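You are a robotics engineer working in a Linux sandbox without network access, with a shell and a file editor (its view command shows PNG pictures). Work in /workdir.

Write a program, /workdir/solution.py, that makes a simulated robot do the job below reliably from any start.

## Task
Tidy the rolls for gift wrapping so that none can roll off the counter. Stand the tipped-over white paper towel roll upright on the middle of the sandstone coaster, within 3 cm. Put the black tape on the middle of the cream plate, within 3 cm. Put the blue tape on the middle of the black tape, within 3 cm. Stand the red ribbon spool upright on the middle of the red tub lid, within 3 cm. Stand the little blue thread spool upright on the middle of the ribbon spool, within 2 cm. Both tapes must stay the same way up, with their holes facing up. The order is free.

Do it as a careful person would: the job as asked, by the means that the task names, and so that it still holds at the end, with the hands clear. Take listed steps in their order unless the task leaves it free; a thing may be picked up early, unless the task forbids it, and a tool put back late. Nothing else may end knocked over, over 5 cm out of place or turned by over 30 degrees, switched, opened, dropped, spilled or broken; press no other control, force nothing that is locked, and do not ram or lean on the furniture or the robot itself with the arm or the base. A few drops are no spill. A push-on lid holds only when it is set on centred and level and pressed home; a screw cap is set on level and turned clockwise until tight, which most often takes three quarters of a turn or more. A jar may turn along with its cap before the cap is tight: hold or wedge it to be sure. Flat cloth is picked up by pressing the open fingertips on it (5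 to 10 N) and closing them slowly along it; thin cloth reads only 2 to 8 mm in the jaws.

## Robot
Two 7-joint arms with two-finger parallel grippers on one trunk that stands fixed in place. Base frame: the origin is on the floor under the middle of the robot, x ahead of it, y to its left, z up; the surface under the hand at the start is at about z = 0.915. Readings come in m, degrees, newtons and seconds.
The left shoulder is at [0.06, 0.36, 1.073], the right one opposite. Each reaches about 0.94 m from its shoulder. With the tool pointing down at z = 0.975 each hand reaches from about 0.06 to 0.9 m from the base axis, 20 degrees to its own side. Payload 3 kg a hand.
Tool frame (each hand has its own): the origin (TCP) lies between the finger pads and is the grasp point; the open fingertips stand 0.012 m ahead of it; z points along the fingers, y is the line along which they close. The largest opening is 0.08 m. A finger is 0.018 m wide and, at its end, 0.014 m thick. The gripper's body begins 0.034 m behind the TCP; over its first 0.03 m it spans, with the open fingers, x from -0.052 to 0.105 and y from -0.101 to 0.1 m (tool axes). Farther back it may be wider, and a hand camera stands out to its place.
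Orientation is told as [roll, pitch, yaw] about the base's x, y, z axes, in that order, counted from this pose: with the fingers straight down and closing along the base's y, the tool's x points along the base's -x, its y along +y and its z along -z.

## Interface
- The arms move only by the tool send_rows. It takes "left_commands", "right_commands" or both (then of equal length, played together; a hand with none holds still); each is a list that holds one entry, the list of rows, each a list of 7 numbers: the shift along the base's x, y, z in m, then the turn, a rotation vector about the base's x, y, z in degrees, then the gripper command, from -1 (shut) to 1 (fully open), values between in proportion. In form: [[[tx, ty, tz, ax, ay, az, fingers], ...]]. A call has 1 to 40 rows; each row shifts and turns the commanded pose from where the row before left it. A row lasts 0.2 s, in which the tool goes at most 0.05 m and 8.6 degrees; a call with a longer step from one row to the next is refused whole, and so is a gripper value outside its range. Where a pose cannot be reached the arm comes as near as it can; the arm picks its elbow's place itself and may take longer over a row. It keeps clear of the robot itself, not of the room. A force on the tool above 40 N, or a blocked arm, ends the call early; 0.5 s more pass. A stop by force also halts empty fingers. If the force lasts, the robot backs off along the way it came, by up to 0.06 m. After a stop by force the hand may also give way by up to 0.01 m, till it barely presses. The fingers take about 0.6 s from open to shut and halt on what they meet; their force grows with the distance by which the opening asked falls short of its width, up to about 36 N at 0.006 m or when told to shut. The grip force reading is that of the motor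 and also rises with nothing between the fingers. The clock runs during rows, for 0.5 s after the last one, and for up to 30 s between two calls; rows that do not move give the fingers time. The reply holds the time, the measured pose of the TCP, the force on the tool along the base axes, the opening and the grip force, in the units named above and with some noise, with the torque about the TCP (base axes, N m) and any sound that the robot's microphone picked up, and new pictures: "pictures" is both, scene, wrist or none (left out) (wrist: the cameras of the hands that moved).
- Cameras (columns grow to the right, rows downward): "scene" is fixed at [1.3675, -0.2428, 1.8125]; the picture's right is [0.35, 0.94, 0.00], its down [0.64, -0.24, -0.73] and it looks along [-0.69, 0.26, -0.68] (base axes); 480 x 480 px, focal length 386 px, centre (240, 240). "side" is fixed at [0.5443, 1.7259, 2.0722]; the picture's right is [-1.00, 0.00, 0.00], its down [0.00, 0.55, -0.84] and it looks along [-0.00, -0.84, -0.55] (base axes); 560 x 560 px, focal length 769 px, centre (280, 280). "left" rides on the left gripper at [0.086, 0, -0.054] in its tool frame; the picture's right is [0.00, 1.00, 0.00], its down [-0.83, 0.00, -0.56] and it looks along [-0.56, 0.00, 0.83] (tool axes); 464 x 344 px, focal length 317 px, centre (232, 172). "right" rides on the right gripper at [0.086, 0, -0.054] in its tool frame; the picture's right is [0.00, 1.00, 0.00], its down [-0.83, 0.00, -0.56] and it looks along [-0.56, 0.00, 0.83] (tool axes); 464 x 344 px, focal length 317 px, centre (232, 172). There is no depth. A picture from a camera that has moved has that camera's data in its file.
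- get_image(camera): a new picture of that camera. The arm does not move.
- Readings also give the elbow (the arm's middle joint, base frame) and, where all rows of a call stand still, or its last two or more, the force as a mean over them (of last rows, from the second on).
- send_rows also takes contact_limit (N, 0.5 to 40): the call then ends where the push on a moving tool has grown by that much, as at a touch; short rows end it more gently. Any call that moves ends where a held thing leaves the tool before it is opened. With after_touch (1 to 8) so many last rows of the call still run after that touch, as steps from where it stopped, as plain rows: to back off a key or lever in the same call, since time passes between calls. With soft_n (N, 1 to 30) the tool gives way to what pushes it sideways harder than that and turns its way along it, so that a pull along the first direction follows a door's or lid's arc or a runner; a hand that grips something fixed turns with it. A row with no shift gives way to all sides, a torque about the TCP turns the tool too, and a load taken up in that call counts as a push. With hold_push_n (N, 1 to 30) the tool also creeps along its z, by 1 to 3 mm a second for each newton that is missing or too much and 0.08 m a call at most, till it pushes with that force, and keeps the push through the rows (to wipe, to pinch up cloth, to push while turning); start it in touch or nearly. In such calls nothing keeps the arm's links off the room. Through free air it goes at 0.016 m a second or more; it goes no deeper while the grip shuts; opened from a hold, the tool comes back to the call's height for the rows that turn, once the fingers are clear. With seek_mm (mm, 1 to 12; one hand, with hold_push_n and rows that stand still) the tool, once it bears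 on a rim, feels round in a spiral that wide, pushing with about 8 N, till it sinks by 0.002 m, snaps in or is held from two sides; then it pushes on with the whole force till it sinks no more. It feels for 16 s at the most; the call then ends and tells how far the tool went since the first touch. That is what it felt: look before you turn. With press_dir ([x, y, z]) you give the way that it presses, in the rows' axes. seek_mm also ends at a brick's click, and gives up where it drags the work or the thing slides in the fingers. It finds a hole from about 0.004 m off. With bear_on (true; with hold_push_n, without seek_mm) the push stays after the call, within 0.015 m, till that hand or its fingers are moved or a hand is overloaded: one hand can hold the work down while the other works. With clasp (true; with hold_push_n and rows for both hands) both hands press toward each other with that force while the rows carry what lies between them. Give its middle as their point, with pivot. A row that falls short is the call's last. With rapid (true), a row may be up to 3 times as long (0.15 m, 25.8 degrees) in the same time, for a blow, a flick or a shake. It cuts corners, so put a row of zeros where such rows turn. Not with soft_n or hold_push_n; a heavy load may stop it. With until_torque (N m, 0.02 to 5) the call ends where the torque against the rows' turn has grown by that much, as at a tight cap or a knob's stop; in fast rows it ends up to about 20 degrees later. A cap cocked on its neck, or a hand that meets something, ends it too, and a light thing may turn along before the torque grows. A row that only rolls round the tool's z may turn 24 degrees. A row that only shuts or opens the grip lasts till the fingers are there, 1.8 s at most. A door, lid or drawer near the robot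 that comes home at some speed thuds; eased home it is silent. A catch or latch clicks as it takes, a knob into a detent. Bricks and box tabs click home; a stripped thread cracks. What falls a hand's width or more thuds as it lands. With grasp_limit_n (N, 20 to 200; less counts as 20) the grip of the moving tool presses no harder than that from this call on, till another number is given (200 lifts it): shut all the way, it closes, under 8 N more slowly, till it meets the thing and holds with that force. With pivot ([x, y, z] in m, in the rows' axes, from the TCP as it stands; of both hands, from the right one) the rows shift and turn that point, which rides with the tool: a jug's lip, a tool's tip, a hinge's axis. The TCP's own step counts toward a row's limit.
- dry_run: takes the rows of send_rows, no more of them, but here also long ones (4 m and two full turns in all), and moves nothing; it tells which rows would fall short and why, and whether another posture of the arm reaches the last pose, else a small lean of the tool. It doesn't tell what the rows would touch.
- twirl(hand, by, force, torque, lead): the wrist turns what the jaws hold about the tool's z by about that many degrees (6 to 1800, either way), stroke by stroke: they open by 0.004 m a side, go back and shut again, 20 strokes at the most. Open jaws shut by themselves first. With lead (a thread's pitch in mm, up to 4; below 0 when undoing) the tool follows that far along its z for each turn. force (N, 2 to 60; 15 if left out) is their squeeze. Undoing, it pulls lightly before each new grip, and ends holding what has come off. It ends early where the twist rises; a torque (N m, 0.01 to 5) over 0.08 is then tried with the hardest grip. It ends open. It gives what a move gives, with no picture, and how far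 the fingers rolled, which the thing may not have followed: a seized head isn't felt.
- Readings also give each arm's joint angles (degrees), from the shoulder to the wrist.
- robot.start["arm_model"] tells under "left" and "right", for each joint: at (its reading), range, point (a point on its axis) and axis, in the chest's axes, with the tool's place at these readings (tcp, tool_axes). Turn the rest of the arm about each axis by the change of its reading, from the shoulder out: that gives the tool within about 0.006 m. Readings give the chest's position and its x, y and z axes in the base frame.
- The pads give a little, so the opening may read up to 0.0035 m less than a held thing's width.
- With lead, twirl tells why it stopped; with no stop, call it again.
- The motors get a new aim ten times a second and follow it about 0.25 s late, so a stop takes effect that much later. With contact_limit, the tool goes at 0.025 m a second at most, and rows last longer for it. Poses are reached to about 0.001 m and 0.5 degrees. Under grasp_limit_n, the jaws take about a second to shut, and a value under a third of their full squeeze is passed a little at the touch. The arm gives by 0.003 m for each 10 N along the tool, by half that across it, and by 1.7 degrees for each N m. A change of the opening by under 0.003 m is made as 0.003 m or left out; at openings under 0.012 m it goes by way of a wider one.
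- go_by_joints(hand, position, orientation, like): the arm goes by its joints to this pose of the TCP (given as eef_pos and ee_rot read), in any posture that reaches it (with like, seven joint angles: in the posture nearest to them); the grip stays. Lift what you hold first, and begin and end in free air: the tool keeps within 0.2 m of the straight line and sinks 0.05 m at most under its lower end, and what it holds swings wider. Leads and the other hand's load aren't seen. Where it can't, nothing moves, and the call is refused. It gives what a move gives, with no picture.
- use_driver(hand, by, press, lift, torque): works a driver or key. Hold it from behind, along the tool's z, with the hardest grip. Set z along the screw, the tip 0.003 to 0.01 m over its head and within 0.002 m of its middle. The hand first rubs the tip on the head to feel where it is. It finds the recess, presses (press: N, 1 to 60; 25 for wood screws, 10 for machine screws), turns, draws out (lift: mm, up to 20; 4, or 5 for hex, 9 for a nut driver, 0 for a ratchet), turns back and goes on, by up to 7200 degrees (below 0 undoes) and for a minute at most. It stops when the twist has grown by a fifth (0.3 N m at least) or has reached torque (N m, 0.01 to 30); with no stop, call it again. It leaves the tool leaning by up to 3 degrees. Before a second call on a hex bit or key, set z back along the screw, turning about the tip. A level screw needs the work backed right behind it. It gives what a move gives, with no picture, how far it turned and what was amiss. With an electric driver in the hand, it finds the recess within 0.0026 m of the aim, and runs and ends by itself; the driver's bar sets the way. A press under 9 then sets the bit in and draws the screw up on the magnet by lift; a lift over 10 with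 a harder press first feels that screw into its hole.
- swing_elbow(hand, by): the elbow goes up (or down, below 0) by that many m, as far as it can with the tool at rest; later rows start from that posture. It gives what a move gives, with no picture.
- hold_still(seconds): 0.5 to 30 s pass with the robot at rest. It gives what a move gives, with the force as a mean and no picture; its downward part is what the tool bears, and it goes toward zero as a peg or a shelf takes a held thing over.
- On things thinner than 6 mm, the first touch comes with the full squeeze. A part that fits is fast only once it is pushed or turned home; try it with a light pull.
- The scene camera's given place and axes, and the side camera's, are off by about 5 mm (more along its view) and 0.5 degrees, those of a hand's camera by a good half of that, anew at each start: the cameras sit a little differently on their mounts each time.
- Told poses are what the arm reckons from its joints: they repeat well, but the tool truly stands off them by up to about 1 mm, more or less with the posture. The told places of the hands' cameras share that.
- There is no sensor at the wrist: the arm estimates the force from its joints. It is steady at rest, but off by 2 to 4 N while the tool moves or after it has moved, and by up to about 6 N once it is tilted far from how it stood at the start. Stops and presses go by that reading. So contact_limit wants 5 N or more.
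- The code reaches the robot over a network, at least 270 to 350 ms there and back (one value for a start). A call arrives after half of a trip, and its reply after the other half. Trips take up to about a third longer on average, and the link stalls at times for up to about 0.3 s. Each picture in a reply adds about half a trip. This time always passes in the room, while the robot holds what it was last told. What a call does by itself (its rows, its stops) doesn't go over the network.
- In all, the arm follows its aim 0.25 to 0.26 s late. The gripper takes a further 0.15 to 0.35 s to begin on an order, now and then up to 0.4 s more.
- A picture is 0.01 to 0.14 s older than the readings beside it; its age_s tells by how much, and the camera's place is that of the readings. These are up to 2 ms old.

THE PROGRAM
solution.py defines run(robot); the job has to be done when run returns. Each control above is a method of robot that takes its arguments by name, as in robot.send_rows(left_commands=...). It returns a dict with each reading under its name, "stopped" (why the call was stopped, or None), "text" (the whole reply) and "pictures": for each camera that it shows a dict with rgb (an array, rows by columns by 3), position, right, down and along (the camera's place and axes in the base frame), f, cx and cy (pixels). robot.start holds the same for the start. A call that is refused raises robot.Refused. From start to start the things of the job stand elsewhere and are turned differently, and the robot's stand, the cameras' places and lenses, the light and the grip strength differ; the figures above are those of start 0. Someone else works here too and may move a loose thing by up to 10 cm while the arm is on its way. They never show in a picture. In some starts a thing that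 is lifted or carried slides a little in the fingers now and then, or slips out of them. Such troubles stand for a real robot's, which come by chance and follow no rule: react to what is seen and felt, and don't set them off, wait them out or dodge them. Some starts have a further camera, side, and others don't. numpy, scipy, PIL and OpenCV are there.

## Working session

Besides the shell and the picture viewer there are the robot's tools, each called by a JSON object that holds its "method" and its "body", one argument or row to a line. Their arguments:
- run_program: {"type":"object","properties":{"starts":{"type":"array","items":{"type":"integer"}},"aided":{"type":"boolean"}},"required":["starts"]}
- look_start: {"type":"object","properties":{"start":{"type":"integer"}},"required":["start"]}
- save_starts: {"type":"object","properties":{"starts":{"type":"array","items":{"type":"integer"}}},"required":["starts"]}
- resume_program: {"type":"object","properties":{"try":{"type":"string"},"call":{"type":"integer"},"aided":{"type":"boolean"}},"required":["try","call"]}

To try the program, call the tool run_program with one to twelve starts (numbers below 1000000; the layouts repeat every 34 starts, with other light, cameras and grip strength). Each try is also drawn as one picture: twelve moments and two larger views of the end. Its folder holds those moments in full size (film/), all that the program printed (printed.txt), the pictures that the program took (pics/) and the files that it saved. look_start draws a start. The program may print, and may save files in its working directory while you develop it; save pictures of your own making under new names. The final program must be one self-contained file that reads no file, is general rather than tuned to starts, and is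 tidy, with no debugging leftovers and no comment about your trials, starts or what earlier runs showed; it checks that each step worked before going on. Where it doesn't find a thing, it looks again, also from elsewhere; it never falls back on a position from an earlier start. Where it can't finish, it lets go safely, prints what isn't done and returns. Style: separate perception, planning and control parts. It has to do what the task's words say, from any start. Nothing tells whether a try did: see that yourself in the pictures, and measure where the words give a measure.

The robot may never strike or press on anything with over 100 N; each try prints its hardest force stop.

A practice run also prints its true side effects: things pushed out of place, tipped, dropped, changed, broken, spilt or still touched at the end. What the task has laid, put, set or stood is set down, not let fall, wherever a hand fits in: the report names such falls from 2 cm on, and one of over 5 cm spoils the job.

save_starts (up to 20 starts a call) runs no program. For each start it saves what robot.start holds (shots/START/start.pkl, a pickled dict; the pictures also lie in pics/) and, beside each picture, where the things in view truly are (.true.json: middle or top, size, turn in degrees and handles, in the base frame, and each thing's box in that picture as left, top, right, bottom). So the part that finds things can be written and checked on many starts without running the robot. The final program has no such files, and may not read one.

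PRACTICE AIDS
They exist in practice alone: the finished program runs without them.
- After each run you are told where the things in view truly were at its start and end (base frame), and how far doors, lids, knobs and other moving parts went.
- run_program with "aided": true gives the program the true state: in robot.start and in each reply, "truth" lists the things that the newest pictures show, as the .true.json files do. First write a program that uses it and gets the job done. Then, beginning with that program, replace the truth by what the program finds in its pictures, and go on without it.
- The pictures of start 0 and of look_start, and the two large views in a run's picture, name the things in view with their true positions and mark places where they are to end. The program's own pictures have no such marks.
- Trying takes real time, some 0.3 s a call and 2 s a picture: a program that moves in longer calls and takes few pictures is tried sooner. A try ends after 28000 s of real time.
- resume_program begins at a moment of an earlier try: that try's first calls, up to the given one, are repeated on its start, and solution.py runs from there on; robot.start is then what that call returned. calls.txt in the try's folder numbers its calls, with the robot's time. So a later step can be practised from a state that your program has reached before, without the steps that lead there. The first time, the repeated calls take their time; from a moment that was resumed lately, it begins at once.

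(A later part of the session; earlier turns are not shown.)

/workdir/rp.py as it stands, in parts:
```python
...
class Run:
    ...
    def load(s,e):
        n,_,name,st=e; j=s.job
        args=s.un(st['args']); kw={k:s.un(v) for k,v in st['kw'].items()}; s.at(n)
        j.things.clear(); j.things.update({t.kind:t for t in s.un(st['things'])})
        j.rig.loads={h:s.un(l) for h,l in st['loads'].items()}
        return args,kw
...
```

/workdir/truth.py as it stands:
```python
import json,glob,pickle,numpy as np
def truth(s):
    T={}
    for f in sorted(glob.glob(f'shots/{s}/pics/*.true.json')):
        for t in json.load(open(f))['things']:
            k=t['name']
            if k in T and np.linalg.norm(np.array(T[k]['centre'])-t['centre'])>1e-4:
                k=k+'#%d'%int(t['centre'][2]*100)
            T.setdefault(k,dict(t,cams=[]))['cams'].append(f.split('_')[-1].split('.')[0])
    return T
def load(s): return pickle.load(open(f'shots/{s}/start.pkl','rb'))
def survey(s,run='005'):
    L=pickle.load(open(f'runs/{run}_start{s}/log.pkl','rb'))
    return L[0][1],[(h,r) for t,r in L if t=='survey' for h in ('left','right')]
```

{"method": "run_program", "body": {
  "starts": [204,205,206,207,208,209,210,211,212,213,214,215],
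  "aided": false
}}

```text
start 204: the program ran to its end; ended at 413 s after 198 calls; force stops 0; side effects: none; picture: runs/020_start204/film.png
truly, at the start (base frame, m): paper towel roll middle [0.819, -0.378, 0.951], turned 76.0 degrees; sandstone coaster middle [0.552, -0.095, 0.918], turned -82.0 degrees; duct tape middle [0.361, -0.105, 0.939], turned 157.0 degrees; side plate middle [0.389, 0.087, 0.924], turned 3.0 degrees; masking tape middle [0.542, 0.344, 0.927], turned 27.0 degrees; ribbon spool middle [0.376, 0.29, 0.935], turned -176.0 degrees; food tub lid middle [0.816, 0.546, 1.013], turned -117.0 degrees; thread spool middle [0.618, 0.486, 0.931], turned 126.0 degrees; gift box lid middle [0.642, 0.059, 1.174], turned -72.0 degrees; pink gift box middle [0.642, 0.059, 1.118], turned -72.0 degrees; gift box lid middle [0.638, 0.055, 1.038], turned -81.0 degrees; pink gift box middle [0.638, 0.055, 0.981], turned -81.0 degrees; cake candles pack middle [0.806, 0.01, 1.008], turned -84.0 degrees; treat bags pack middle [0.855, -0.02, 1.02], turned -76.0 degrees; ribbed tumbler middle [0.6, -0.388, 0.989], turned -14.0 degrees; streamers pack middle [0.857, 0.141, 1.036], turned -90.0 degrees
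truly, at the end (base frame, m): paper towel roll middle [0.552, -0.096, 1.062], turned 76.0 degrees; sandstone coaster middle [0.552, -0.095, 0.918], turned -82.0 degrees; duct tape middle [0.39, 0.086, 0.946], turned -159.0 degrees; side plate middle [0.389, 0.087, 0.924], turned 3.0 degrees; masking tape middle [0.389, 0.086, 0.982], turned -2.0 degrees; ribbon spool middle [0.819, 0.545, 1.038], turned 109.0 degrees; food tub lid middle [0.816, 0.546, 1.013], turned -117.0 degrees; thread spool middle [0.817, 0.546, 1.074], turned 126.0 degrees; ribbed tumbler middle [0.355, -0.685, 1.001], turned -47.0 degrees; ribbed tumbler middle [0.6, -0.388, 0.989], turned -14.0 degrees
truly, parts that move: outlet test button slides from 0 (shut) to 2 (open) mm: -0 at the start, -0 to -0 on the way, -0 at the end; outlet reset button slides from 0 (shut) to 4 (open) mm: 0 at the start, 0 to 0 on the way, 0 at the end
Done: the black tape upright on the middle of the plate
Done: the blue tape upright on the middle of the black tape
Done: the ribbon spool upright on the middle of the tub lid
Done: the thread spool upright on the middle of the ribbon spool
Done: the paper towel roll upright on the middle of the coaster

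start 205: the program ran to its end; ended at 400 s after 212 calls; force stops 0; side effects: none; picture: runs/020_start205/film.png
truly, at the start (base frame, m): paper towel roll middle [0.769, -0.378, 0.951], turned 76.0 degrees; sandstone coaster middle [0.721, -0.218, 0.918], turned 13.0 degrees; duct tape middle [0.329, -0.251, 0.939], turned -66.0 degrees; side plate middle [0.321, 0.122, 0.924], turned 169.0 degrees; masking tape middle [0.576, 0.259, 0.927], turned 111.0 degrees; ribbon spool middle [0.367, 0.309, 0.935], turned -163.0 degrees; food tub lid middle [0.713, 0.584, 1.013], turned 64.0 degrees; thread spool middle [0.474, 0.35, 0.931], turned -18.0 degrees; gift box lid middle [0.592, 0.059, 1.174], turned -72.0 degrees; pink gift box middle [0.592, 0.059, 1.118], turned -72.0 degrees; gift box lid middle [0.588, 0.055, 1.038], turned -81.0 degrees; cake candles pack middle [0.756, 0.01, 1.008], turned -84.0 degrees; treat bags pack middle [0.805, -0.02, 1.02], turned -76.0 degrees; pink gift box middle [0.588, 0.055, 0.981], turned -81.0 degrees; paper straws pack middle [0.87, -0.005, 1.041], turned -94.0 degrees; ribbed tumbler middle [0.55, -0.388, 0.989], turned -14.0 degrees
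truly, at the end (base frame, m): paper towel roll middle [0.722, -0.217, 1.062], turned 3.0 degrees; sandstone coaster middle [0.721, -0.218, 0.918], turned 13.0 degrees; duct tape middle [0.321, 0.121, 0.946], turned 39.0 degrees; side plate middle [0.321, 0.122, 0.924], turned 169.0 degrees; masking tape middle [0.322, 0.123, 0.982], turned 2.0 degrees; ribbon spool middle [0.713, 0.579, 1.038], turned -71.0 degrees; food tub lid middle [0.713, 0.584, 1.013], turned 64.0 degrees; thread spool middle [0.712, 0.58, 1.074], turned -4.0 degrees; ribbed tumbler middle [0.305, -0.685, 1.001], turned -47.0 degrees; ribbed tumbler middle [0.55, -0.388, 0.989], turned -14.0 degrees
truly, parts that move: outlet reset button slides from 0 (shut) to 4 (open) mm: 0 at the start, 0 to 0 on the way, 0 at the end
237 s: the thread spool is not where it was
Done: the black tape upright on the middle of the plate
Done: the blue tape upright on the middle of the black tape
Done: the ribbon spool upright on the middle of the tub lid
Done: the thread spool upright on the middle of the ribbon spool
Done: the paper towel roll upright on the middle of the coaster

start 206: the program ran to its end; ended at 438 s after 210 calls; force stops 0; side effects: none; picture: runs/020_start206/film.png
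truly, at the start (base frame, m): paper towel roll middle [0.819, -0.428, 0.951], turned 76.0 degrees; sandstone coaster middle [0.627, -0.259, 0.918], turned -42.0 degrees; duct tape middle [0.395, -0.214, 0.939], turned 66.0 degrees; side plate middle [0.433, 0.064, 0.924], turned -85.0 degrees; masking tape middle [0.604, 0.367, 0.927], turned -47.0 degrees; ribbon spool middle [0.422, 0.285, 0.935], turned 50.0 degrees; food tub lid middle [0.848, 0.442, 1.013], turned 88.0 degrees; thread spool middle [0.341, 0.536, 0.931], turned 30.0 degrees; gift box lid middle [0.642, 0.009, 1.174], turned -72.0 degrees; pink gift box middle [0.642, 0.009, 1.118], turned -72.0 degrees; gift box lid middle [0.638, 0.005, 1.038], turned -81.0 degrees; pink gift box middle [0.638, 0.005, 0.981], turned -81.0 degrees; ribbed tumbler middle [0.6, -0.438, 0.989], turned -14.0 degrees; balloons pack middle [0.82, 0.22, 1.024], turned -100.0 degrees; cake candles pack middle [0.806, -0.04, 1.008], turned -84.0 degrees; treat bags pack middle [0.855, -0.07, 1.02], turned -76.0 degrees
truly, at the end (base frame, m): paper towel roll middle [0.625, -0.259, 1.062], turned 3.0 degrees; sandstone coaster middle [0.627, -0.259, 0.918], turned -42.0 degrees; duct tape middle [0.434, 0.061, 0.946], turned 109.0 degrees; side plate middle [0.433, 0.064, 0.924], turned -85.0 degrees; masking tape middle [0.436, 0.058, 0.982], turned -80.0 degrees; ribbon spool middle [0.848, 0.442, 1.038], turned 125.0 degrees; food tub lid middle [0.848, 0.442, 1.013], turned 88.0 degrees; thread spool middle [0.847, 0.443, 1.074], turned -163.0 degrees; ribbed tumbler middle [0.355, -0.735, 1.001], turned -47.0 degrees; ribbed tumbler middle [0.6, -0.438, 0.989], turned -14.0 degrees
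62 s: the black tape is not where it was
Done: the black tape upright on the middle of the plate
Done: the blue tape upright on the middle of the black tape
Done: the ribbon spool upright on the middle of the tub lid
Done: the thread spool upright on the middle of the ribbon spool
Done: the paper towel roll upright on the middle of the coaster

start 207: the program ran to its end; ended at 423 s after 210 calls; force stops 0; side effects: none; picture: runs/020_start207/film.png
truly, at the start (base frame, m): paper towel roll middle [0.919, -0.428, 0.951], turned 76.0 degrees; sandstone coaster middle [0.724, -0.242, 0.918], turned 3.0 degrees; duct tape middle [0.539, -0.339, 0.939], turned 128.0 degrees; side plate middle [0.5, 0.067, 0.924], turned 91.0 degrees; masking tape middle [0.661, 0.25, 0.927], turned 179.0 degrees; ribbon spool middle [0.589, 0.524, 0.935], turned 69.0 degrees; food tub lid middle [0.902, 0.519, 1.013], turned 112.0 degrees; thread spool middle [0.502, 0.456, 0.931], turned -28.0 degrees; gift box lid middle [0.742, 0.009, 1.174], turned -72.0 degrees; pink gift box middle [0.742, 0.009, 1.118], turned -72.0 degrees; gift box lid middle [0.738, 0.005, 1.038], turned -81.0 degrees; pink gift box middle [0.738, 0.005, 0.981], turned -81.0 degrees; cake candles pack middle [0.906, -0.04, 1.008], turned -84.0 degrees; ribbed tumbler middle [0.7, -0.438, 0.989], turned -14.0 degrees; food tub middle [0.902, 0.519, 0.961], turned 112.0 degrees; balloons pack middle [0.92, 0.22, 1.024], turned -100.0 degrees
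truly, at the end (base frame, m): paper towel roll middle [0.72, -0.24, 1.062], turned 30.0 degrees; sandstone coaster middle [0.724, -0.242, 0.918], turned 3.0 degrees; duct tape middle [0.501, 0.066, 0.946], turned -169.0 degrees; side plate middle [0.5, 0.067, 0.924], turned 91.0 degrees; masking tape middle [0.5, 0.067, 0.982], turned 163.0 degrees; ribbon spool middle [0.902, 0.52, 1.038], turned -66.0 degrees; food tub lid middle [0.902, 0.519, 1.013], turned 112.0 degrees; thread spool middle [0.901, 0.521, 1.074], turned -133.0 degrees; ribbed tumbler middle [0.455, -0.735, 1.001], turned -47.0 degrees
60 s: the black tape is not where it was
Done: the black tape upright on the middle of the plate
Done: the blue tape upright on the middle of the black tape
Done: the ribbon spool upright on the middle of the tub lid
Done: the thread spool upright on the middle of the ribbon spool
Done: the paper towel roll upright on the middle of the coaster

start 208: the program ran to its end; ended at 404 s after 214 calls; force stops 0; side effects: none; picture: runs/020_start208/film.png
truly, at the start (base frame, m): paper towel roll middle [0.819, -0.528, 0.951], turned 76.0 degrees; sandstone coaster middle [0.47, -0.406, 0.918], turned -96.0 degrees; duct tape middle [0.396, -0.216, 0.939], turned -172.0 degrees; side plate middle [0.372, 0.001, 0.924], turned 78.0 degrees; masking tape middle [0.558, 0.272, 0.927], turned 134.0 degrees; ribbon spool middle [0.369, 0.253, 0.935], turned 26.0 degrees; food tub lid middle [0.768, 0.355, 1.013], turned 9.0 degrees; thread spool middle [0.368, 0.526, 0.931], turned -119.0 degrees; gift box lid middle [0.642, -0.091, 1.174], turned -72.0 degrees; pink gift box middle [0.642, -0.091, 1.118], turned -72.0 degrees;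 gift box lid middle [0.638, -0.095, 1.038], turned -81.0 degrees; pink gift box middle [0.638, -0.095, 0.981], turned -81.0 degrees; cake candles pack middle [0.806, -0.14, 1.008], turned -84.0 degrees; treat bags pack middle [0.855, -0.17, 1.02], turned -76.0 degrees; paper straws pack middle [0.92, -0.155, 1.041], turned -94.0 degrees; streamers pack middle [0.857, -0.01, 1.036], turned -90.0 degrees
truly, at the end (base frame, m): paper towel roll middle [0.471, -0.406, 1.062], turned -43.0 degrees; sandstone coaster middle [0.47, -0.406, 0.918], turned -96.0 degrees; duct tape middle [0.373, 0.003, 0.946], turned -143.0 degrees; side plate middle [0.372, 0.001, 0.924], turned 78.0 degrees; masking tape middle [0.374, 0.0, 0.982], turned 105.0 degrees; ribbon spool middle [0.768, 0.353, 1.038], turned -19.0 degrees; food tub lid middle [0.768, 0.355, 1.013], turned 9.0 degrees; thread spool middle [0.768, 0.353, 1.074], turned -179.0 degrees; ribbed tumbler middle [0.6, -0.538, 0.989], turned -14.0 degrees
60 s: the black tape is not where it was
Done: the black tape upright on the middle of the plate
Done: the blue tape upright on the middle of the black tape
Done: the ribbon spool upright on the middle of the tub lid
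Done: the thread spool upright on the middle of the ribbon spool
Done: the paper towel roll upright on the middle of the coaster

start 209: the program ran to its end; ended at 415 s after 211 calls; force stops 0; side effects: none; picture: runs/020_start209/film.png
truly, at the start (base frame, m): paper towel roll middle [0.819, -0.478, 0.951], turned 76.0 degrees; sandstone coaster middle [0.515, -0.194, 0.918], turned -167.0 degrees; duct tape middle [0.404, -0.334, 0.939], turned -91.0 degrees; side plate middle [0.404, 0.061, 0.924], turned 136.0 degrees; masking tape middle [0.641, 0.2, 0.927], turned 84.0 degrees; ribbon spool middle [0.473, 0.379, 0.935], turned 175.0 degrees; food tub lid middle [0.719, 0.434, 1.013], turned -145.0 degrees; thread spool middle [0.327, 0.398, 0.931], turned -22.0 degrees; gift box lid middle [0.642, -0.041, 1.174], turned -72.0 degrees; pink gift box middle [0.642, -0.041, 1.118], turned -72.0 degrees; gift box lid middle [0.638, -0.045, 1.038], turned -81.0 degrees; pink gift box middle [0.638, -0.045, 0.981], turned -81.0 degrees; cake candles pack middle [0.806, -0.09, 1.008], turned -84.0 degrees; treat bags pack middle [0.855, -0.12, 1.02], turned -76.0 degrees; streamers pack middle [0.857, 0.04, 1.036], turned -90.0 degrees; paper straws pack middle [0.92, -0.105, 1.041], turned -94.0 degrees
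truly, at the end (base frame, m): paper towel roll middle [0.516, -0.191, 1.062], turned 77.0 degrees; sandstone coaster middle [0.515, -0.194, 0.918], turned -167.0 degrees; duct tape middle [0.403, 0.06, 0.946], turned 1.0 degrees; side plate middle [0.404, 0.061, 0.924], turned 136.0 degrees; masking tape middle [0.404, 0.059, 0.982], turned 55.0 degrees; ribbon spool middle [0.719, 0.434, 1.038], turned 176.0 degrees; food tub lid middle [0.719, 0.434, 1.013], turned -145.0 degrees; thread spool middle [0.717, 0.435, 1.074], turned 68.0 degrees; ribbed tumbler middle [0.6, -0.488, 0.989], turned -14.0 degrees
62 s: the black tape is not where it was
Done: the black tape upright on the middle of the plate
Done: the blue tape upright on the middle of the black tape
Done: the ribbon spool upright on the middle of the tub lid
Done: the thread spool upright on the middle of the ribbon spool
Done: the paper towel roll upright on the middle of the coaster

start 210: the program ran to its end; ended at 547 s after 272 calls; force stops 0; side effects: none; picture: runs/020_start210/film.png
truly, at the start (base frame, m): paper towel roll middle [0.819, -0.378, 0.951], turned 76.0 degrees; sandstone coaster middle [0.799, -0.228, 0.918], turned 165.0 degrees; duct tape middle [0.443, -0.241, 0.939], turned -155.0 degrees; side plate middle [0.388, 0.152, 0.924], turned -169.0 degrees; masking tape middle [0.598, 0.265, 0.927], turned -90.0 degrees; ribbon spool middle [0.55, 0.454, 0.935], turned -139.0 degrees; food tub lid middle [0.832, 0.563, 1.013], turned 135.0 degrees; thread spool middle [0.319, 0.645, 0.931], turned 52.0 degrees; gift box lid middle [0.642, 0.059, 1.174], turned -72.0 degrees; pink gift box middle [0.642, 0.059, 1.118], turned -72.0 degrees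; gift box lid middle [0.638, 0.055, 1.038], turned -81.0 degrees; pink gift box middle [0.638, 0.055, 0.981], turned -81.0 degrees; cake candles pack middle [0.806, 0.01, 1.008], turned -84.0 degrees; balloons pack middle [0.82, 0.27, 1.024], turned -100.0 degrees; treat bags pack middle [0.855, -0.02, 1.02], turned -76.0 degrees; food tub middle [0.832, 0.563, 0.961], turned 135.0 degrees
truly, at the end (base frame, m): paper towel roll middle [0.795, -0.231, 1.062], turned -43.0 degrees; sandstone coaster middle [0.799, -0.228, 0.918], turned 165.0 degrees; duct tape middle [0.388, 0.151, 0.946], turned -95.0 degrees; side plate middle [0.388, 0.152, 0.924], turned -169.0 degrees; masking tape middle [0.39, 0.149, 0.982], turned -116.0 degrees; ribbon spool middle [0.832, 0.563, 1.038], turned -124.0 degrees; food tub lid middle [0.832, 0.563, 1.013], turned 135.0 degrees; thread spool middle [0.836, 0.564, 1.074], turned -36.0 degrees; ribbed tumbler middle [0.355, -0.685, 1.001], turned -47.0 degrees; ribbed tumbler middle [0.6, -0.388, 0.989], turned -14.0 degrees
truly, parts that move: outlet test button slides from 0 (shut) to 2 (open) mm: -0 at the start, -0 to -0 on the way, -0 at the end; outlet reset button slides from 0 (shut) to 4 (open) mm: 0 at the start, 0 to 0 on the way, 0 at the end
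64 s: the black tape is not where it was
419 s: the paper towel roll slipped
Done: the black tape upright on the middle of the plate
Done: the blue tape upright on the middle of the black tape
Done: the ribbon spool upright on the middle of the tub lid
Done: the thread spool upright on the middle of the ribbon spool
Done: the paper towel roll upright on the middle of the coaster

start 211: the program ran to its end; ended at 422 s after 198 calls; force stops 0; side effects: none; picture: runs/020_start211/film.png
truly, at the start (base frame, m): paper towel roll middle [0.819, -0.428, 0.951], turned 76.0 degrees; sandstone coaster middle [0.542, -0.288, 0.918], turned 59.0 degrees; duct tape middle [0.345, -0.141, 0.939], turned -83.0 degrees; side plate middle [0.381, 0.098, 0.924], turned -80.0 degrees; masking tape middle [0.532, 0.321, 0.927], turned -137.0 degrees; ribbon spool middle [0.361, 0.4, 0.935], turned -1.0 degrees; food tub lid middle [0.762, 0.519, 1.013], turned 105.0 degrees; thread spool middle [0.335, 0.5, 0.931], turned -173.0 degrees; gift box lid middle [0.642, 0.009, 1.174], turned -72.0 degrees; pink gift box middle [0.642, 0.009, 1.118], turned -72.0 degrees; gift box lid middle [0.638, 0.005, 1.038], turned -81.0 degrees; pink gift box middle [0.638, 0.005, 0.981], turned -81.0 degrees; cake candles pack middle [0.806, -0.04, 1.008], turned -84.0 degrees; treat bags pack middle [0.855, -0.07, 1.02], turned -76.0 degrees; paper straws pack middle [0.92, -0.055, 1.041], turned -94.0 degrees; streamers pack middle [0.857, 0.09, 1.036], turned -90.0 degrees
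truly, at the end (base frame, m): paper towel roll middle [0.541, -0.288, 1.062], turned -26.0 degrees; sandstone coaster middle [0.542, -0.288, 0.918], turned 59.0 degrees; duct tape middle [0.381, 0.095, 0.946], turned -9.0 degrees; side plate middle [0.381, 0.098, 0.924], turned -80.0 degrees; masking tape middle [0.383, 0.093, 0.982], turned -165.0 degrees; ribbon spool middle [0.762, 0.52, 1.038], turned -61.0 degrees; food tub lid middle [0.762, 0.519, 1.013], turned 105.0 degrees; thread spool middle [0.762, 0.521, 1.074], turned 98.0 degrees; ribbed tumbler middle [0.355, -0.735, 1.001], turned -47.0 degrees; ribbed tumbler middle [0.6, -0.438, 0.989], turned -14.0 degrees
Done: the black tape upright on the middle of the plate
Done: the blue tape upright on the middle of the black tape
Done: the ribbon spool upright on the middle of the tub lid
Done: the thread spool upright on the middle of the ribbon spool
Done: the paper towel roll upright on the middle of the coaster

start 212: the program ran to its end; ended at 414 s after 210 calls; force stops 0; side effects: none; picture: runs/020_start212/film.png
truly, at the start (base frame, m): paper towel roll middle [0.819, -0.378, 0.951], turned 76.0 degrees; sandstone coaster middle [0.545, -0.198, 0.918], turned 112.0 degrees; duct tape middle [0.36, -0.131, 0.939], turned -112.0 degrees; side plate middle [0.416, 0.138, 0.924], turned 90.0 degrees; masking tape middle [0.566, 0.336, 0.927], turned -126.0 degrees; ribbon spool middle [0.458, 0.486, 0.935], turned -129.0 degrees; food tub lid middle [0.77, 0.576, 1.013], turned 128.0 degrees; thread spool middle [0.331, 0.447, 0.931], turned -16.0 degrees; gift box lid middle [0.642, 0.059, 1.174], turned -72.0 degrees; pink gift box middle [0.642, 0.059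, 1.118], turned -72.0 degrees; gift box lid middle [0.638, 0.055, 1.038], turned -81.0 degrees; pink gift box middle [0.638, 0.055, 0.981], turned -81.0 degrees; cake candles pack middle [0.806, 0.01, 1.008], turned -84.0 degrees
truly, at the end (base frame, m): paper towel roll middle [0.546, -0.194, 1.062], turned -11.0 degrees; sandstone coaster middle [0.545, -0.198, 0.918], turned 112.0 degrees; duct tape middle [0.416, 0.138, 0.945], turned -50.0 degrees; side plate middle [0.416, 0.138, 0.924], turned 90.0 degrees; masking tape middle [0.416, 0.139, 0.982], turned -152.0 degrees; ribbon spool middle [0.771, 0.578, 1.038], turned -114.0 degrees; food tub lid middle [0.77, 0.576, 1.013], turned 128.0 degrees; thread spool middle [0.77, 0.577, 1.074], turned -107.0 degrees; ribbed tumbler middle [0.355, -0.685, 1.001], turned -47.0 degrees; ribbed tumbler middle [0.6, -0.388, 0.989], turned -14.0 degrees
truly, parts that move: outlet test button slides from 0 (shut) to 2 (open) mm: -0 at the start, -0 to -0 on the way, -0 at the end; outlet reset button slides from 0 (shut) to 4 (open) mm: 0 at the start, 0 to 0 on the way, 0 at the end
117 s: the blue tape is not where it was
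Done: the black tape upright on the middle of the plate
Done: the blue tape upright on the middle of the black tape
Done: the ribbon spool upright on the middle of the tub lid
Done: the thread spool upright on the middle of the ribbon spool
Done: the paper towel roll upright on the middle of the coaster

start 213: the program ran to its end; ended at 484 s after 234 calls; force stops 1, the hardest at 40 N; side effects: none; picture: runs/020_start213/film.png
truly, at the start (base frame, m): paper towel roll middle [0.819, -0.478, 0.951], turned 76.0 degrees; sandstone coaster middle [0.643, -0.316, 0.918], turned -130.0 degrees; duct tape middle [0.417, -0.271, 0.939], turned 0.0 degrees; side plate middle [0.41, -0.021, 0.924], turned -28.0 degrees; masking tape middle [0.61, 0.219, 0.927], turned -169.0 degrees; ribbon spool middle [0.419, 0.448, 0.935], turned 84.0 degrees; food tub lid middle [0.857, 0.405, 1.013], turned -47.0 degrees; thread spool middle [0.483, 0.373, 0.931], turned -17.0 degrees; gift box lid middle [0.642, -0.041, 1.174], turned -72.0 degrees; pink gift box middle [0.642, -0.041, 1.118], turned -72.0 degrees; gift box lid middle [0.638, -0.045, 1.038], turned -81.0 degrees; pink gift box middle [0.638, -0.045, 0.981], turned -81.0 degrees; cake candles pack middle [0.806, -0.09, 1.008], turned -84.0 degrees; treat bags pack middle [0.855, -0.12, 1.02], turned -76.0 degrees; balloons pack middle [0.82, 0.17, 1.024], turned -100.0 degrees; paper straws pack middle [0.92, -0.105, 1.041], turned -94.0 degrees
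truly, at the end (base frame, m): paper towel roll middle [0.642, -0.31, 1.062], turned 76.0 degrees; sandstone coaster middle [0.643, -0.316, 0.918], turned -130.0 degrees; duct tape middle [0.413, -0.018, 0.946], turned 52.0 degrees; side plate middle [0.411, -0.02, 0.924], turned -28.0 degrees; masking tape middle [0.412, -0.02, 0.982], turned 176.0 degrees; ribbon spool middle [0.858, 0.406, 1.038], turned 128.0 degrees; food tub lid middle [0.857, 0.405, 1.013], turned -47.0 degrees; thread spool middle [0.858, 0.406, 1.074], turned 89.0 degrees; ribbed tumbler middle [0.6, -0.488, 0.989], turned -14.0 degrees
63 s: the black tape is not where it was
Done: the black tape upright on the middle of the plate
Done: the blue tape upright on the middle of the black tape
Done: the ribbon spool upright on the middle of the tub lid
Done: the thread spool upright on the middle of the ribbon spool
Done: the paper towel roll upright on the middle of the coaster

start 214: the program ran to its end; ended at 417 s after 199 calls; force stops 0; side effects: none; picture: runs/020_start214/film.png
truly, at the start (base frame, m): paper towel roll middle [0.869, -0.478, 0.951], turned 76.0 degrees; sandstone coaster middle [0.454, -0.432, 0.918], turned 100.0 degrees; duct tape middle [0.411, -0.185, 0.939], turned 161.0 degrees; side plate middle [0.444, 0.008, 0.924], turned 177.0 degrees; masking tape middle [0.607, 0.197, 0.927], turned 83.0 degrees; ribbon spool middle [0.534, 0.479, 0.935], turned -120.0 degrees; food tub lid middle [0.889, 0.431, 1.013], turned -151.0 degrees; thread spool middle [0.408, 0.323, 0.931], turned 6.0 degrees; gift box lid middle [0.692, -0.041, 1.174], turned -72.0 degrees; pink gift box middle [0.692, -0.041, 1.118], turned -72.0 degrees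; gift box lid middle [0.688, -0.045, 1.038], turned -81.0 degrees; pink gift box middle [0.688, -0.045, 0.981], turned -81.0 degrees; ribbed tumbler middle [0.65, -0.488, 0.989], turned -14.0 degrees; cake candles pack middle [0.856, -0.09, 1.008], turned -84.0 degrees; treat bags pack middle [0.905, -0.12, 1.02], turned -76.0 degrees; paper straws pack middle [0.97, -0.105, 1.041], turned -94.0 degrees
truly, at the end (base frame, m): paper towel roll middle [0.45, -0.433, 1.062], turned -58.0 degrees; sandstone coaster middle [0.454, -0.432, 0.918], turned 100.0 degrees; duct tape middle [0.443, 0.006, 0.946], turned -158.0 degrees; side plate middle [0.444, 0.008, 0.924], turned 177.0 degrees; masking tape middle [0.441, 0.006, 0.982], turned 51.0 degrees; ribbon spool middle [0.889, 0.429, 1.038], turned -135.0 degrees; food tub lid middle [0.889, 0.431, 1.013], turned -151.0 degrees; thread spool middle [0.887, 0.43, 1.074], turned 111.0 degrees
Done: the black tape upright on the middle of the plate
Done: the blue tape upright on the middle of the black tape
Done: the ribbon spool upright on the middle of the tub lid
Done: the thread spool upright on the middle of the ribbon spool
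Done: the paper towel roll upright on the middle of the coaster

start 215: the program ran to its end; ended at 735 s after 326 calls; force stops 0; side effects: none; picture: runs/020_start215/film.png
truly, at the start (base frame, m): paper towel roll middle [0.819, -0.478, 0.951], turned 76.0 degrees; sandstone coaster middle [0.617, -0.292, 0.918], turned 129.0 degrees; duct tape middle [0.371, -0.238, 0.939], turned -38.0 degrees; side plate middle [0.394, -0.016, 0.924], turned -176.0 degrees; masking tape middle [0.514, 0.204, 0.927], turned 92.0 degrees; ribbon spool middle [0.401, 0.396, 0.935], turned -132.0 degrees; food tub lid middle [0.849, 0.493, 1.013], turned 46.0 degrees; thread spool middle [0.518, 0.449, 0.931], turned 1.0 degrees; gift box lid middle [0.642, -0.041, 1.174], turned -72.0 degrees; pink gift box middle [0.642, -0.041, 1.118], turned -72.0 degrees; gift box lid middle [0.638, -0.045, 1.038], turned -81.0 degrees; pink gift box middle [0.638, -0.045, 0.981], turned -81.0 degrees; cake candles pack middle [0.806, -0.09, 1.008], turned -84.0 degrees; treat bags pack middle [0.855, -0.12, 1.02], turned -76.0 degrees; ribbed tumbler middle [0.6, -0.488, 0.989], turned -14.0 degrees; paper straws pack middle [0.92, -0.105, 1.041], turned -94.0 degrees
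truly, at the end (base frame, m): paper towel roll middle [0.683, -0.164, 1.021], turned -151.0 degrees; sandstone coaster middle [0.612, -0.293, 0.918], turned 133.0 degrees; duct tape middle [0.395, -0.016, 0.945], turned 37.0 degrees; side plate middle [0.394, -0.016, 0.924], turned -176.0 degrees; masking tape middle [0.394, -0.016, 0.982], turned 77.0 degrees; ribbon spool middle [0.85, 0.493, 1.038], turned 123.0 degrees; food tub lid middle [0.849, 0.493, 1.013], turned 46.0 degrees; thread spool middle [0.852, 0.493, 1.074], turned -104.0 degrees; ribbed tumbler middle [0.6, -0.488, 0.989], turned -14.0 degrees
truly, parts that move: end cabinet drawer slides from 0 (shut) to 420 (open) mm: 0 at the start, 0 to 0 on the way, 0 at the end
510 s: the paper towel roll is not where it was
578 s: there is no way to move the paper towel roll
630 s: the paper towel roll is not where it was
644 s: there is no way to move the paper towel roll
698 s: the paper towel roll is not where it was
712 s: there is no way to move the paper towel roll
Done: the black tape upright on the middle of the plate
Done: the blue tape upright on the middle of the black tape
Done: the ribbon spool upright on the middle of the tub lid
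Done: the thread spool upright on the middle of the ribbon spool
NOT done: the paper towel roll upright on the middle of the coaster
```

View /workdir/runs/020_start215/film.png

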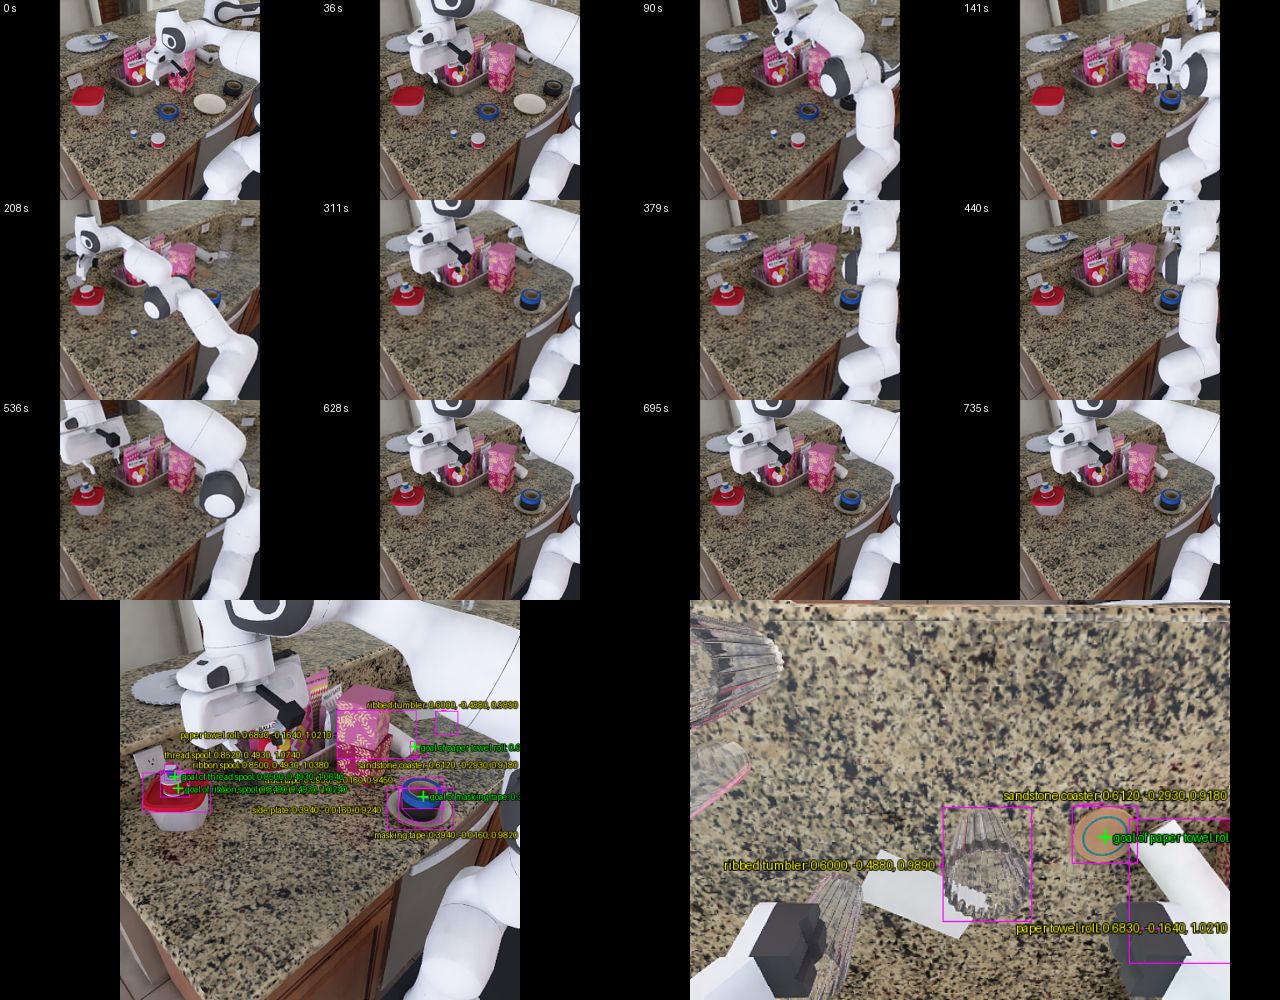

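```bash
cd /workdir; ls runs/020_start215 runs/020_start215/film; ls runs/020_start215/pics | wc -l; ls runs/020_start215/pics | tail -5; sed -n '150,260p' runs/020_start215/calls.txt | cut -c1-200
```

```text
runs/020_start215:
calls.txt
film
film.png
pics
printed.txt
solution.py

runs/020_start215/film:
00_0s.png
01_36s.png
02_90s.png
03_141s.png
04_208s.png
05_311s.png
06_379s.png
07_440s.png
08_536s.png
09_628s.png
10_695s.png
11_735s.png
318
352_left.png
353_scene.json
353_scene.png
354_side.json
354_side.png
150 312.0 s get_image
151 312.5 s get_image
152 315.4 s send_rows
153 315.8 s get_image
154 316.3 s get_image
155 316.8 s get_image
156 318.4 s send_rows
157 322.1 s send_rows
158 324.1 s send_rows
159 325.7 s send_rows
160 345.1 s send_rows
161 345.5 s get_image
162 350.5 s send_rows
163 350.8 s get_image
164 351.3 s get_image
165 351.8 s get_image
166 352.3 s get_image
167 355.1 s send_rows
168 355.6 s get_image
169 356.1 s get_image
170 356.6 s get_image
171 357.1 s get_image
172 359.6 s send_rows
173 361.1 s send_rows
174 362.1 s send_rows
175 363.8 s send_rows
176 365.3 s send_rows
177 365.6 s get_image
178 366.2 s get_image
179 371.6 s send_rows
180 371.9 s get_image
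181 374.9 s send_rows
182 375.3 s get_image
183 378.8 s send_rows
184 380.1 s swing_elbow
185 384.6 s send_rows
186 385.9 s swing_elbow
187 402.6 s send_rows
188 402.9 s get_image
189 403.4 s get_image
190 403.9 s get_image
191 406.7 s send_rows
192 407.2 s get_image
193 407.8 s get_image
194 408.4 s get_image
195 409.9 s send_rows
196 413.6 s send_rows
197 415.6 s send_rows
198 417.3 s send_rows
199 428.4 s send_rows
200 428.8 s get_image
201 433.8 s send_rows
202 434.1 s get_image
203 434.7 s get_image
204 435.2 s get_image
205 435.7 s get_image
206 438.4 s send_rows
207 438.7 s get_image
208 439.2 s get_image
209 439.7 s get_image
210 440.2 s get_image
211 442.6 s send_rows
212 444.0 s send_rows
213 445.1 s send_rows
214 446.7 s send_rows
215 448.2 s send_rows
216 448.5 s get_image
217 449.0 s get_image
218 455.4 s send_rows
219 455.8 s get_image
220 459.5 s send_rows
221 459.8 s get_image
222 463.6 s send_rows
223 464.8 s swing_elbow
224 469.4 s send_rows
225 470.6 s swing_elbow
226 504.8 s send_rows
227 505.3 s get_image
228 505.8 s get_image
229 506.3 s get_image
230 507.2 s get_image
231 507.8 s get_image
232 508.3 s get_image
233 509.9 s send_rows
234 512.3 s send_rows
235 512.7 s get_image
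236 517.5 s send_rows
237 517.8 s get_image
238 523.6 s send_rows
239 524.0 s get_image
240 527.5 s send_rows
241 528.6 s swing_elbow
242 529.6 s send_rows
243 532.2 s send_rows
244 532.6 s get_image
245 533.1 s get_image
246 536.2 s send_rows
247 536.6 s get_image
248 537.1 s get_image
249 540.2 s send_rows
250 540.6 s get_image
251 541.1 s get_image
252 544.5 s send_rows
253 544.9 s get_image
254 545.4 s get_image
255 548.2 s send_rows
256 548.6 s get_image
257 549.1 s get_image
258 552.1 s send_rows
259 552.4 s get_image
260 552.9 s get_image
```

```bash
cd /workdir && ls runs/020_start215/pics/*.png | xargs -n1 basename | tr '\n' ' '; echo; cat runs/020_start215/pics/353_scene.json; cat viz.py | head -30
```

```text
000_left.png 000_right.png 000_scene.png 000_side.png 003_left.png 004_right.png 007_left.png 008_right.png 010_left.png 012_right.png 014_left.png 015_right.png 018_left.png 019_right.png 021_left.png 022_right.png 025_left.png 026_right.png 031_scene.png 032_side.png 035_right.png 037_right.png 046_left.png 047_right.png 048_scene.png 049_side.png 051_left.png 052_right.png 053_scene.png 054_side.png 061_left.png 062_right.png 071_left.png 073_left.png 082_left.png 083_right.png 084_scene.png 085_side.png 087_left.png 088_right.png 089_scene.png 090_side.png 097_left.png 098_right.png 105_left.png 108_left.png 116_left.png 117_right.png 118_scene.png 119_side.png 121_left.png 122_right.png 123_scene.png 124_side.png 130_left.png 131_right.png 139_left.png 141_left.png 149_left.png 150_right.png 151_scene.png 152_side.png 154_left.png 155_right.png 156_scene.png 157_side.png 163_left.png 164_right.png 172_right.png 173_scene.png 174_side.png 176_right.png 177_scene.png 178_side.png 185_right.png 187_left.png 188_right.png 189_scene.png 190_side.png 192_left.png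 193_right.png 194_scene.png 195_side.png 201_left.png 202_right.png 204_right.png 206_right.png 214_right.png 215_scene.png 216_side.png 218_right.png 219_scene.png 220_side.png 226_right.png 229_left.png 230_right.png 231_scene.png 232_side.png 234_left.png 235_right.png 236_scene.png 237_side.png 243_left.png 244_right.png 246_right.png 248_right.png 256_right.png 257_scene.png 258_side.png 259_right.png 260_scene.png 261_side.png 264_right.png 266_right.png 268_right.png 273_left.png 274_right.png 277_left.png 278_right.png 280_left.png 281_right.png 283_left.png 284_right.png 286_left.png 287_right.png 289_left.png 290_right.png 292_left.png 293_right.png 297_scene.png 298_side.png 300_right.png 302_right.png 306_right.png 308_right.png 313_right.png 314_scene.png 315_side.png 316_right.png 317_scene.png 318_side.png 321_right.png 323_right.png 327_right.png 329_right.png 334_right.png 335_scene.png 336_side.png 337_right.png 338_scene.png 339_side.png 342_right.png 344_right.png 348_right.png 349_scene.png 350_side.png 352_left.png 353_scene.png 354_side.png 
{"position": [-0.0506, 0.8378, 1.6867], "right": [-0.702, -0.7122, 0.0], "down": [-0.443, 0.4367, -0.7829], "along": [0.5576, -0.5496, -0.6221], "f": 487.0, "cx": 240.0, "cy": 240.0, "age_s": 0.014}import numpy as np,cv2
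from truth import *
def proj(p,P):
    d=np.asarray(P,float)-p['position']
    z=d@p['along']
    return np.stack([p['cx']+p['f']*(d@p['right'])/z,p['cy']+p['f']*(d@p['down'])/z],-1)
def ortho(p,z,x0,x1,y0,y1,res=0.002):
    xs=np.arange(x1,x0,-res); ys=np.arange(y1,y0,-res)
    X,Y=np.meshgrid(xs,ys,indexing='ij')
    uv=proj(p,np.stack([X,Y,np.full_like(X,z)],-1)).astype(np.float32)
    return cv2.remap(p['rgb'],uv[...,0]-.5,uv[...,1]-.5,cv2.INTER_LINEAR)
def save(n,im): cv2.imwrite(n,im[...,::-1])
def tile(ims,nc):
    h=max(i.shape[0] for i in ims);w=max(i.shape[1] for i in ims)
    W=np.zeros((h*((len(ims)+nc-1)//nc),w*nc,3),np.uint8)
    for k,i in enumerate(ims): W[k//nc*h:k//nc*h+i.shape[0],k%nc*w:k%nc*w+i.shape[1]]=i
    return W
```

```bash
cd /workdir && cat > tl.py <<'E'
import sys,cv2,glob,numpy as np
d=sys.argv[1]; nc=int(sys.argv[2]); ims=[]
for n in sys.argv[3:]:
    f=glob.glob(f'runs/{d}/pics/{int(n):03d}_*.png')[0]; im=cv2.imread(f); s=400/im.shape[1]; im=cv2.resize(im,None,fx=s,fy=s,interpolation=cv2.INTER_AREA)
    cv2.putText(im,f.split('/')[-1][:-4],(4,16),0,.55,(0,255,255),2); ims.append(im)
h=max(i.shape[0] for i in ims);w=400
W=np.zeros((h*((len(ims)+nc-1)//nc),w*nc,3),np.uint8)
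for k,i in enumerate(ims): W[k//nc*h:k//nc*h+i.shape[0],k%nc*w:k%nc*w+i.shape[1]]=i
cv2.imwrite('v.png',W)
E
python3 tl.py 020_start215 4 202 204 206 214 218 226 229 234 243 244 246 248 256 259 264 266
```

```text
(no output)
```

View /workdir/v.png

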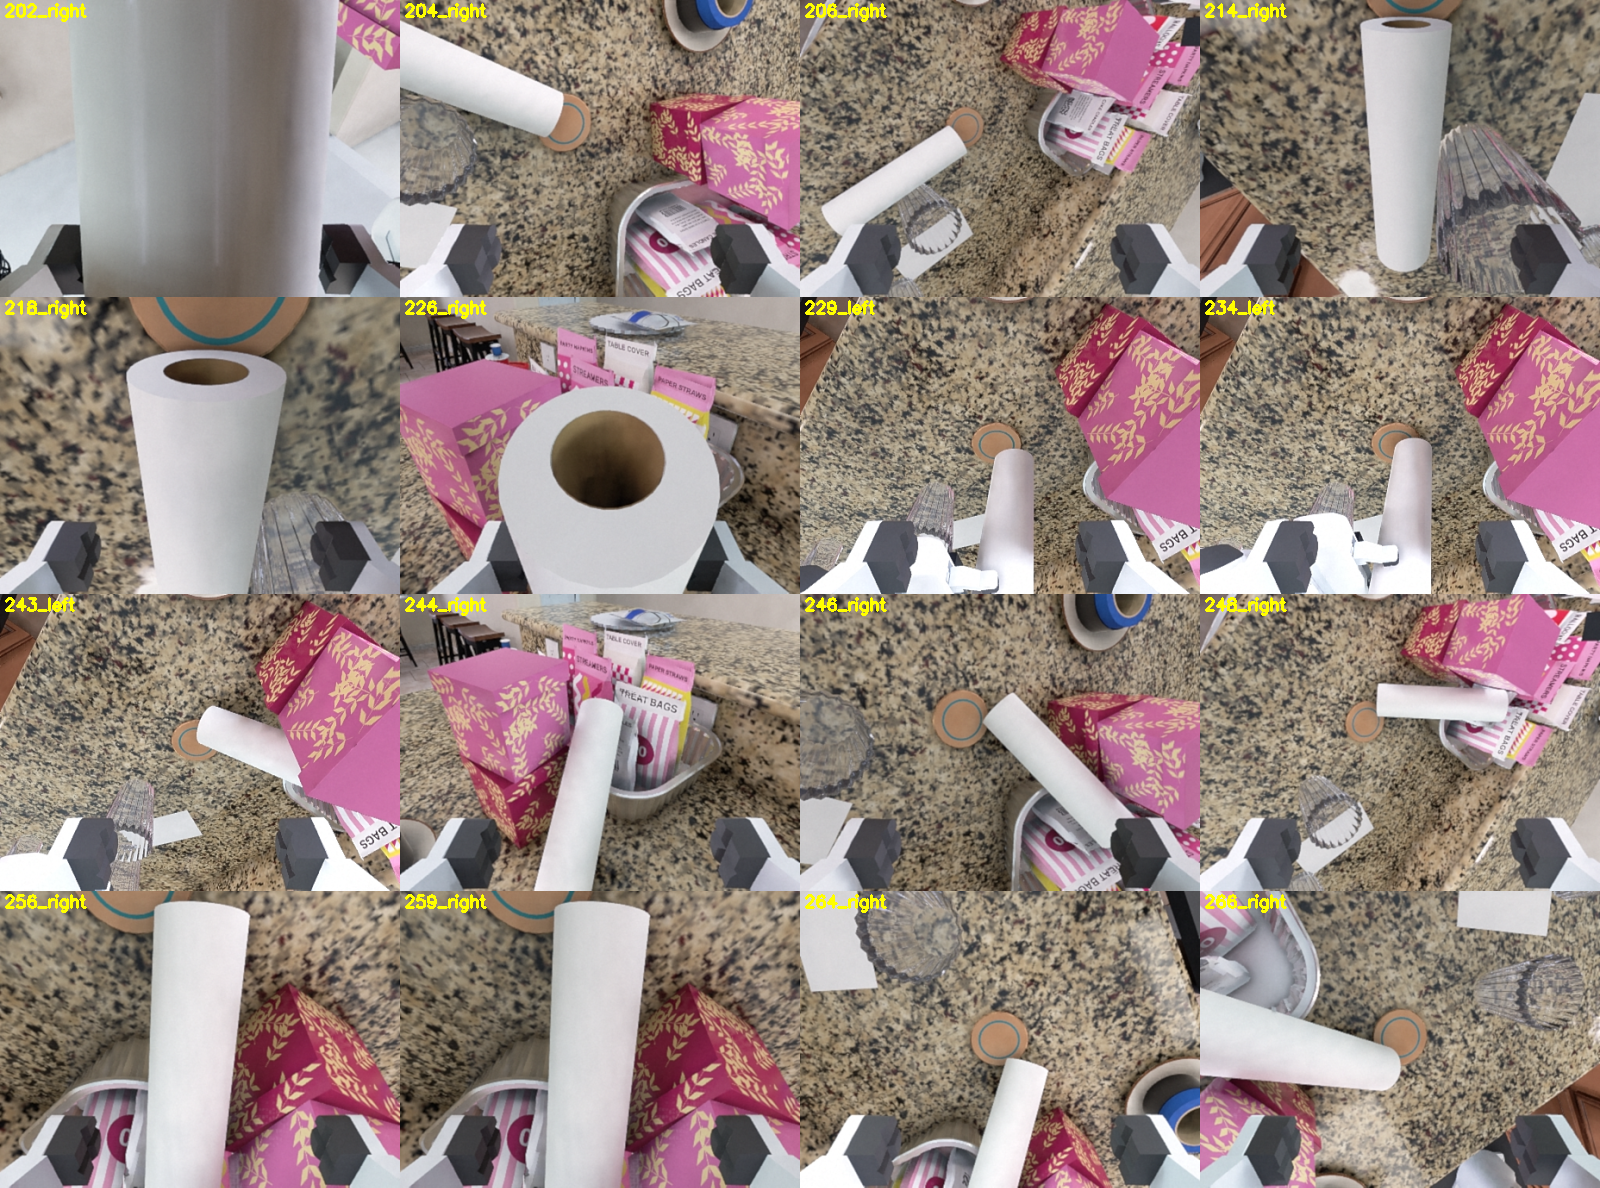

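```bash
cd /workdir && python3 tl.py 020_start215 4 172 176 185 187 188 190 192 193 195 201 202 232 230 235 237 216; python3 - <<'E'
import json,numpy as np
from scipy.spatial.transform import Rotation as Ro
for n in (172,176,185,188,193,202,214,218,226,230,235,244):
    j=json.load(open(f'/workdir/runs/020_start215/pics/{n}_right.json'))
    r,d,a=(np.array(j[k]) for k in('right','down','along'))
    z=-0.56*d+0.83*a; x=-0.83*d-0.56*a
    z/=np.linalg.norm(z);x/=np.linalg.norm(x)
    p=np.array(j['position'])-0.086*x+0.054*z
    print(n,p.round(3),'x',x.round(3),'y',r.round(3),'z',z.round(3))
E
```

```text
172 [ 0.858 -0.491  1.053] x [-0.948  0.24  -0.209] y [0.244 0.97  0.004] z [ 0.203 -0.047 -0.978]
176 [ 0.865 -0.492  1.017] x [-0.945  0.246 -0.215] y [ 0.252  0.968 -0.001] z [ 0.208 -0.055 -0.977]
185 [ 0.609 -0.298  1.171] x [ 0.178  0.11  -0.978] y [-0.517  0.856  0.002] z [0.837 0.505 0.209]
188 [ 0.609 -0.298  1.171] x [ 0.178  0.11  -0.978] y [-0.517  0.856  0.002] z [0.837 0.505 0.209]
193 [ 0.609 -0.299  1.139] x [ 0.178  0.109 -0.978] y [-0.517  0.856  0.002] z [0.838 0.505 0.209]
202 [ 0.533 -0.343  1.162] x [ 0.183  0.104 -0.978] y [-0.516  0.857 -0.006] z [0.837 0.505 0.21 ]
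214 [ 0.566 -0.371  1.138] x [0.414 0.91  0.031] y [ 0.91  -0.414 -0.005] z [ 0.008  0.03  -1.   ]
218 [ 0.57  -0.366  1.028] x [0.412 0.91  0.039] y [ 0.911 -0.413 -0.003] z [ 0.014  0.036 -0.999]
226 [ 0.611 -0.296  1.212] x [0.009 0.005 1.   ] y [ 0.78  -0.626 -0.004] z [ 0.626  0.78  -0.01 ]
230 [ 0.611 -0.296  1.211] x [ 0.005 -0.     1.   ] y [ 0.78  -0.626 -0.004] z [ 0.626  0.78  -0.003]
235 [ 0.611 -0.296  1.18 ] x [ 0.011 -0.006  1.   ] y [ 0.779 -0.626 -0.012] z [ 0.626  0.78  -0.002]
244 [ 0.554 -0.367  1.222] x [ 0.006 -0.001  1.   ] y [ 0.779 -0.627 -0.005] z [ 0.627  0.779 -0.003]
```

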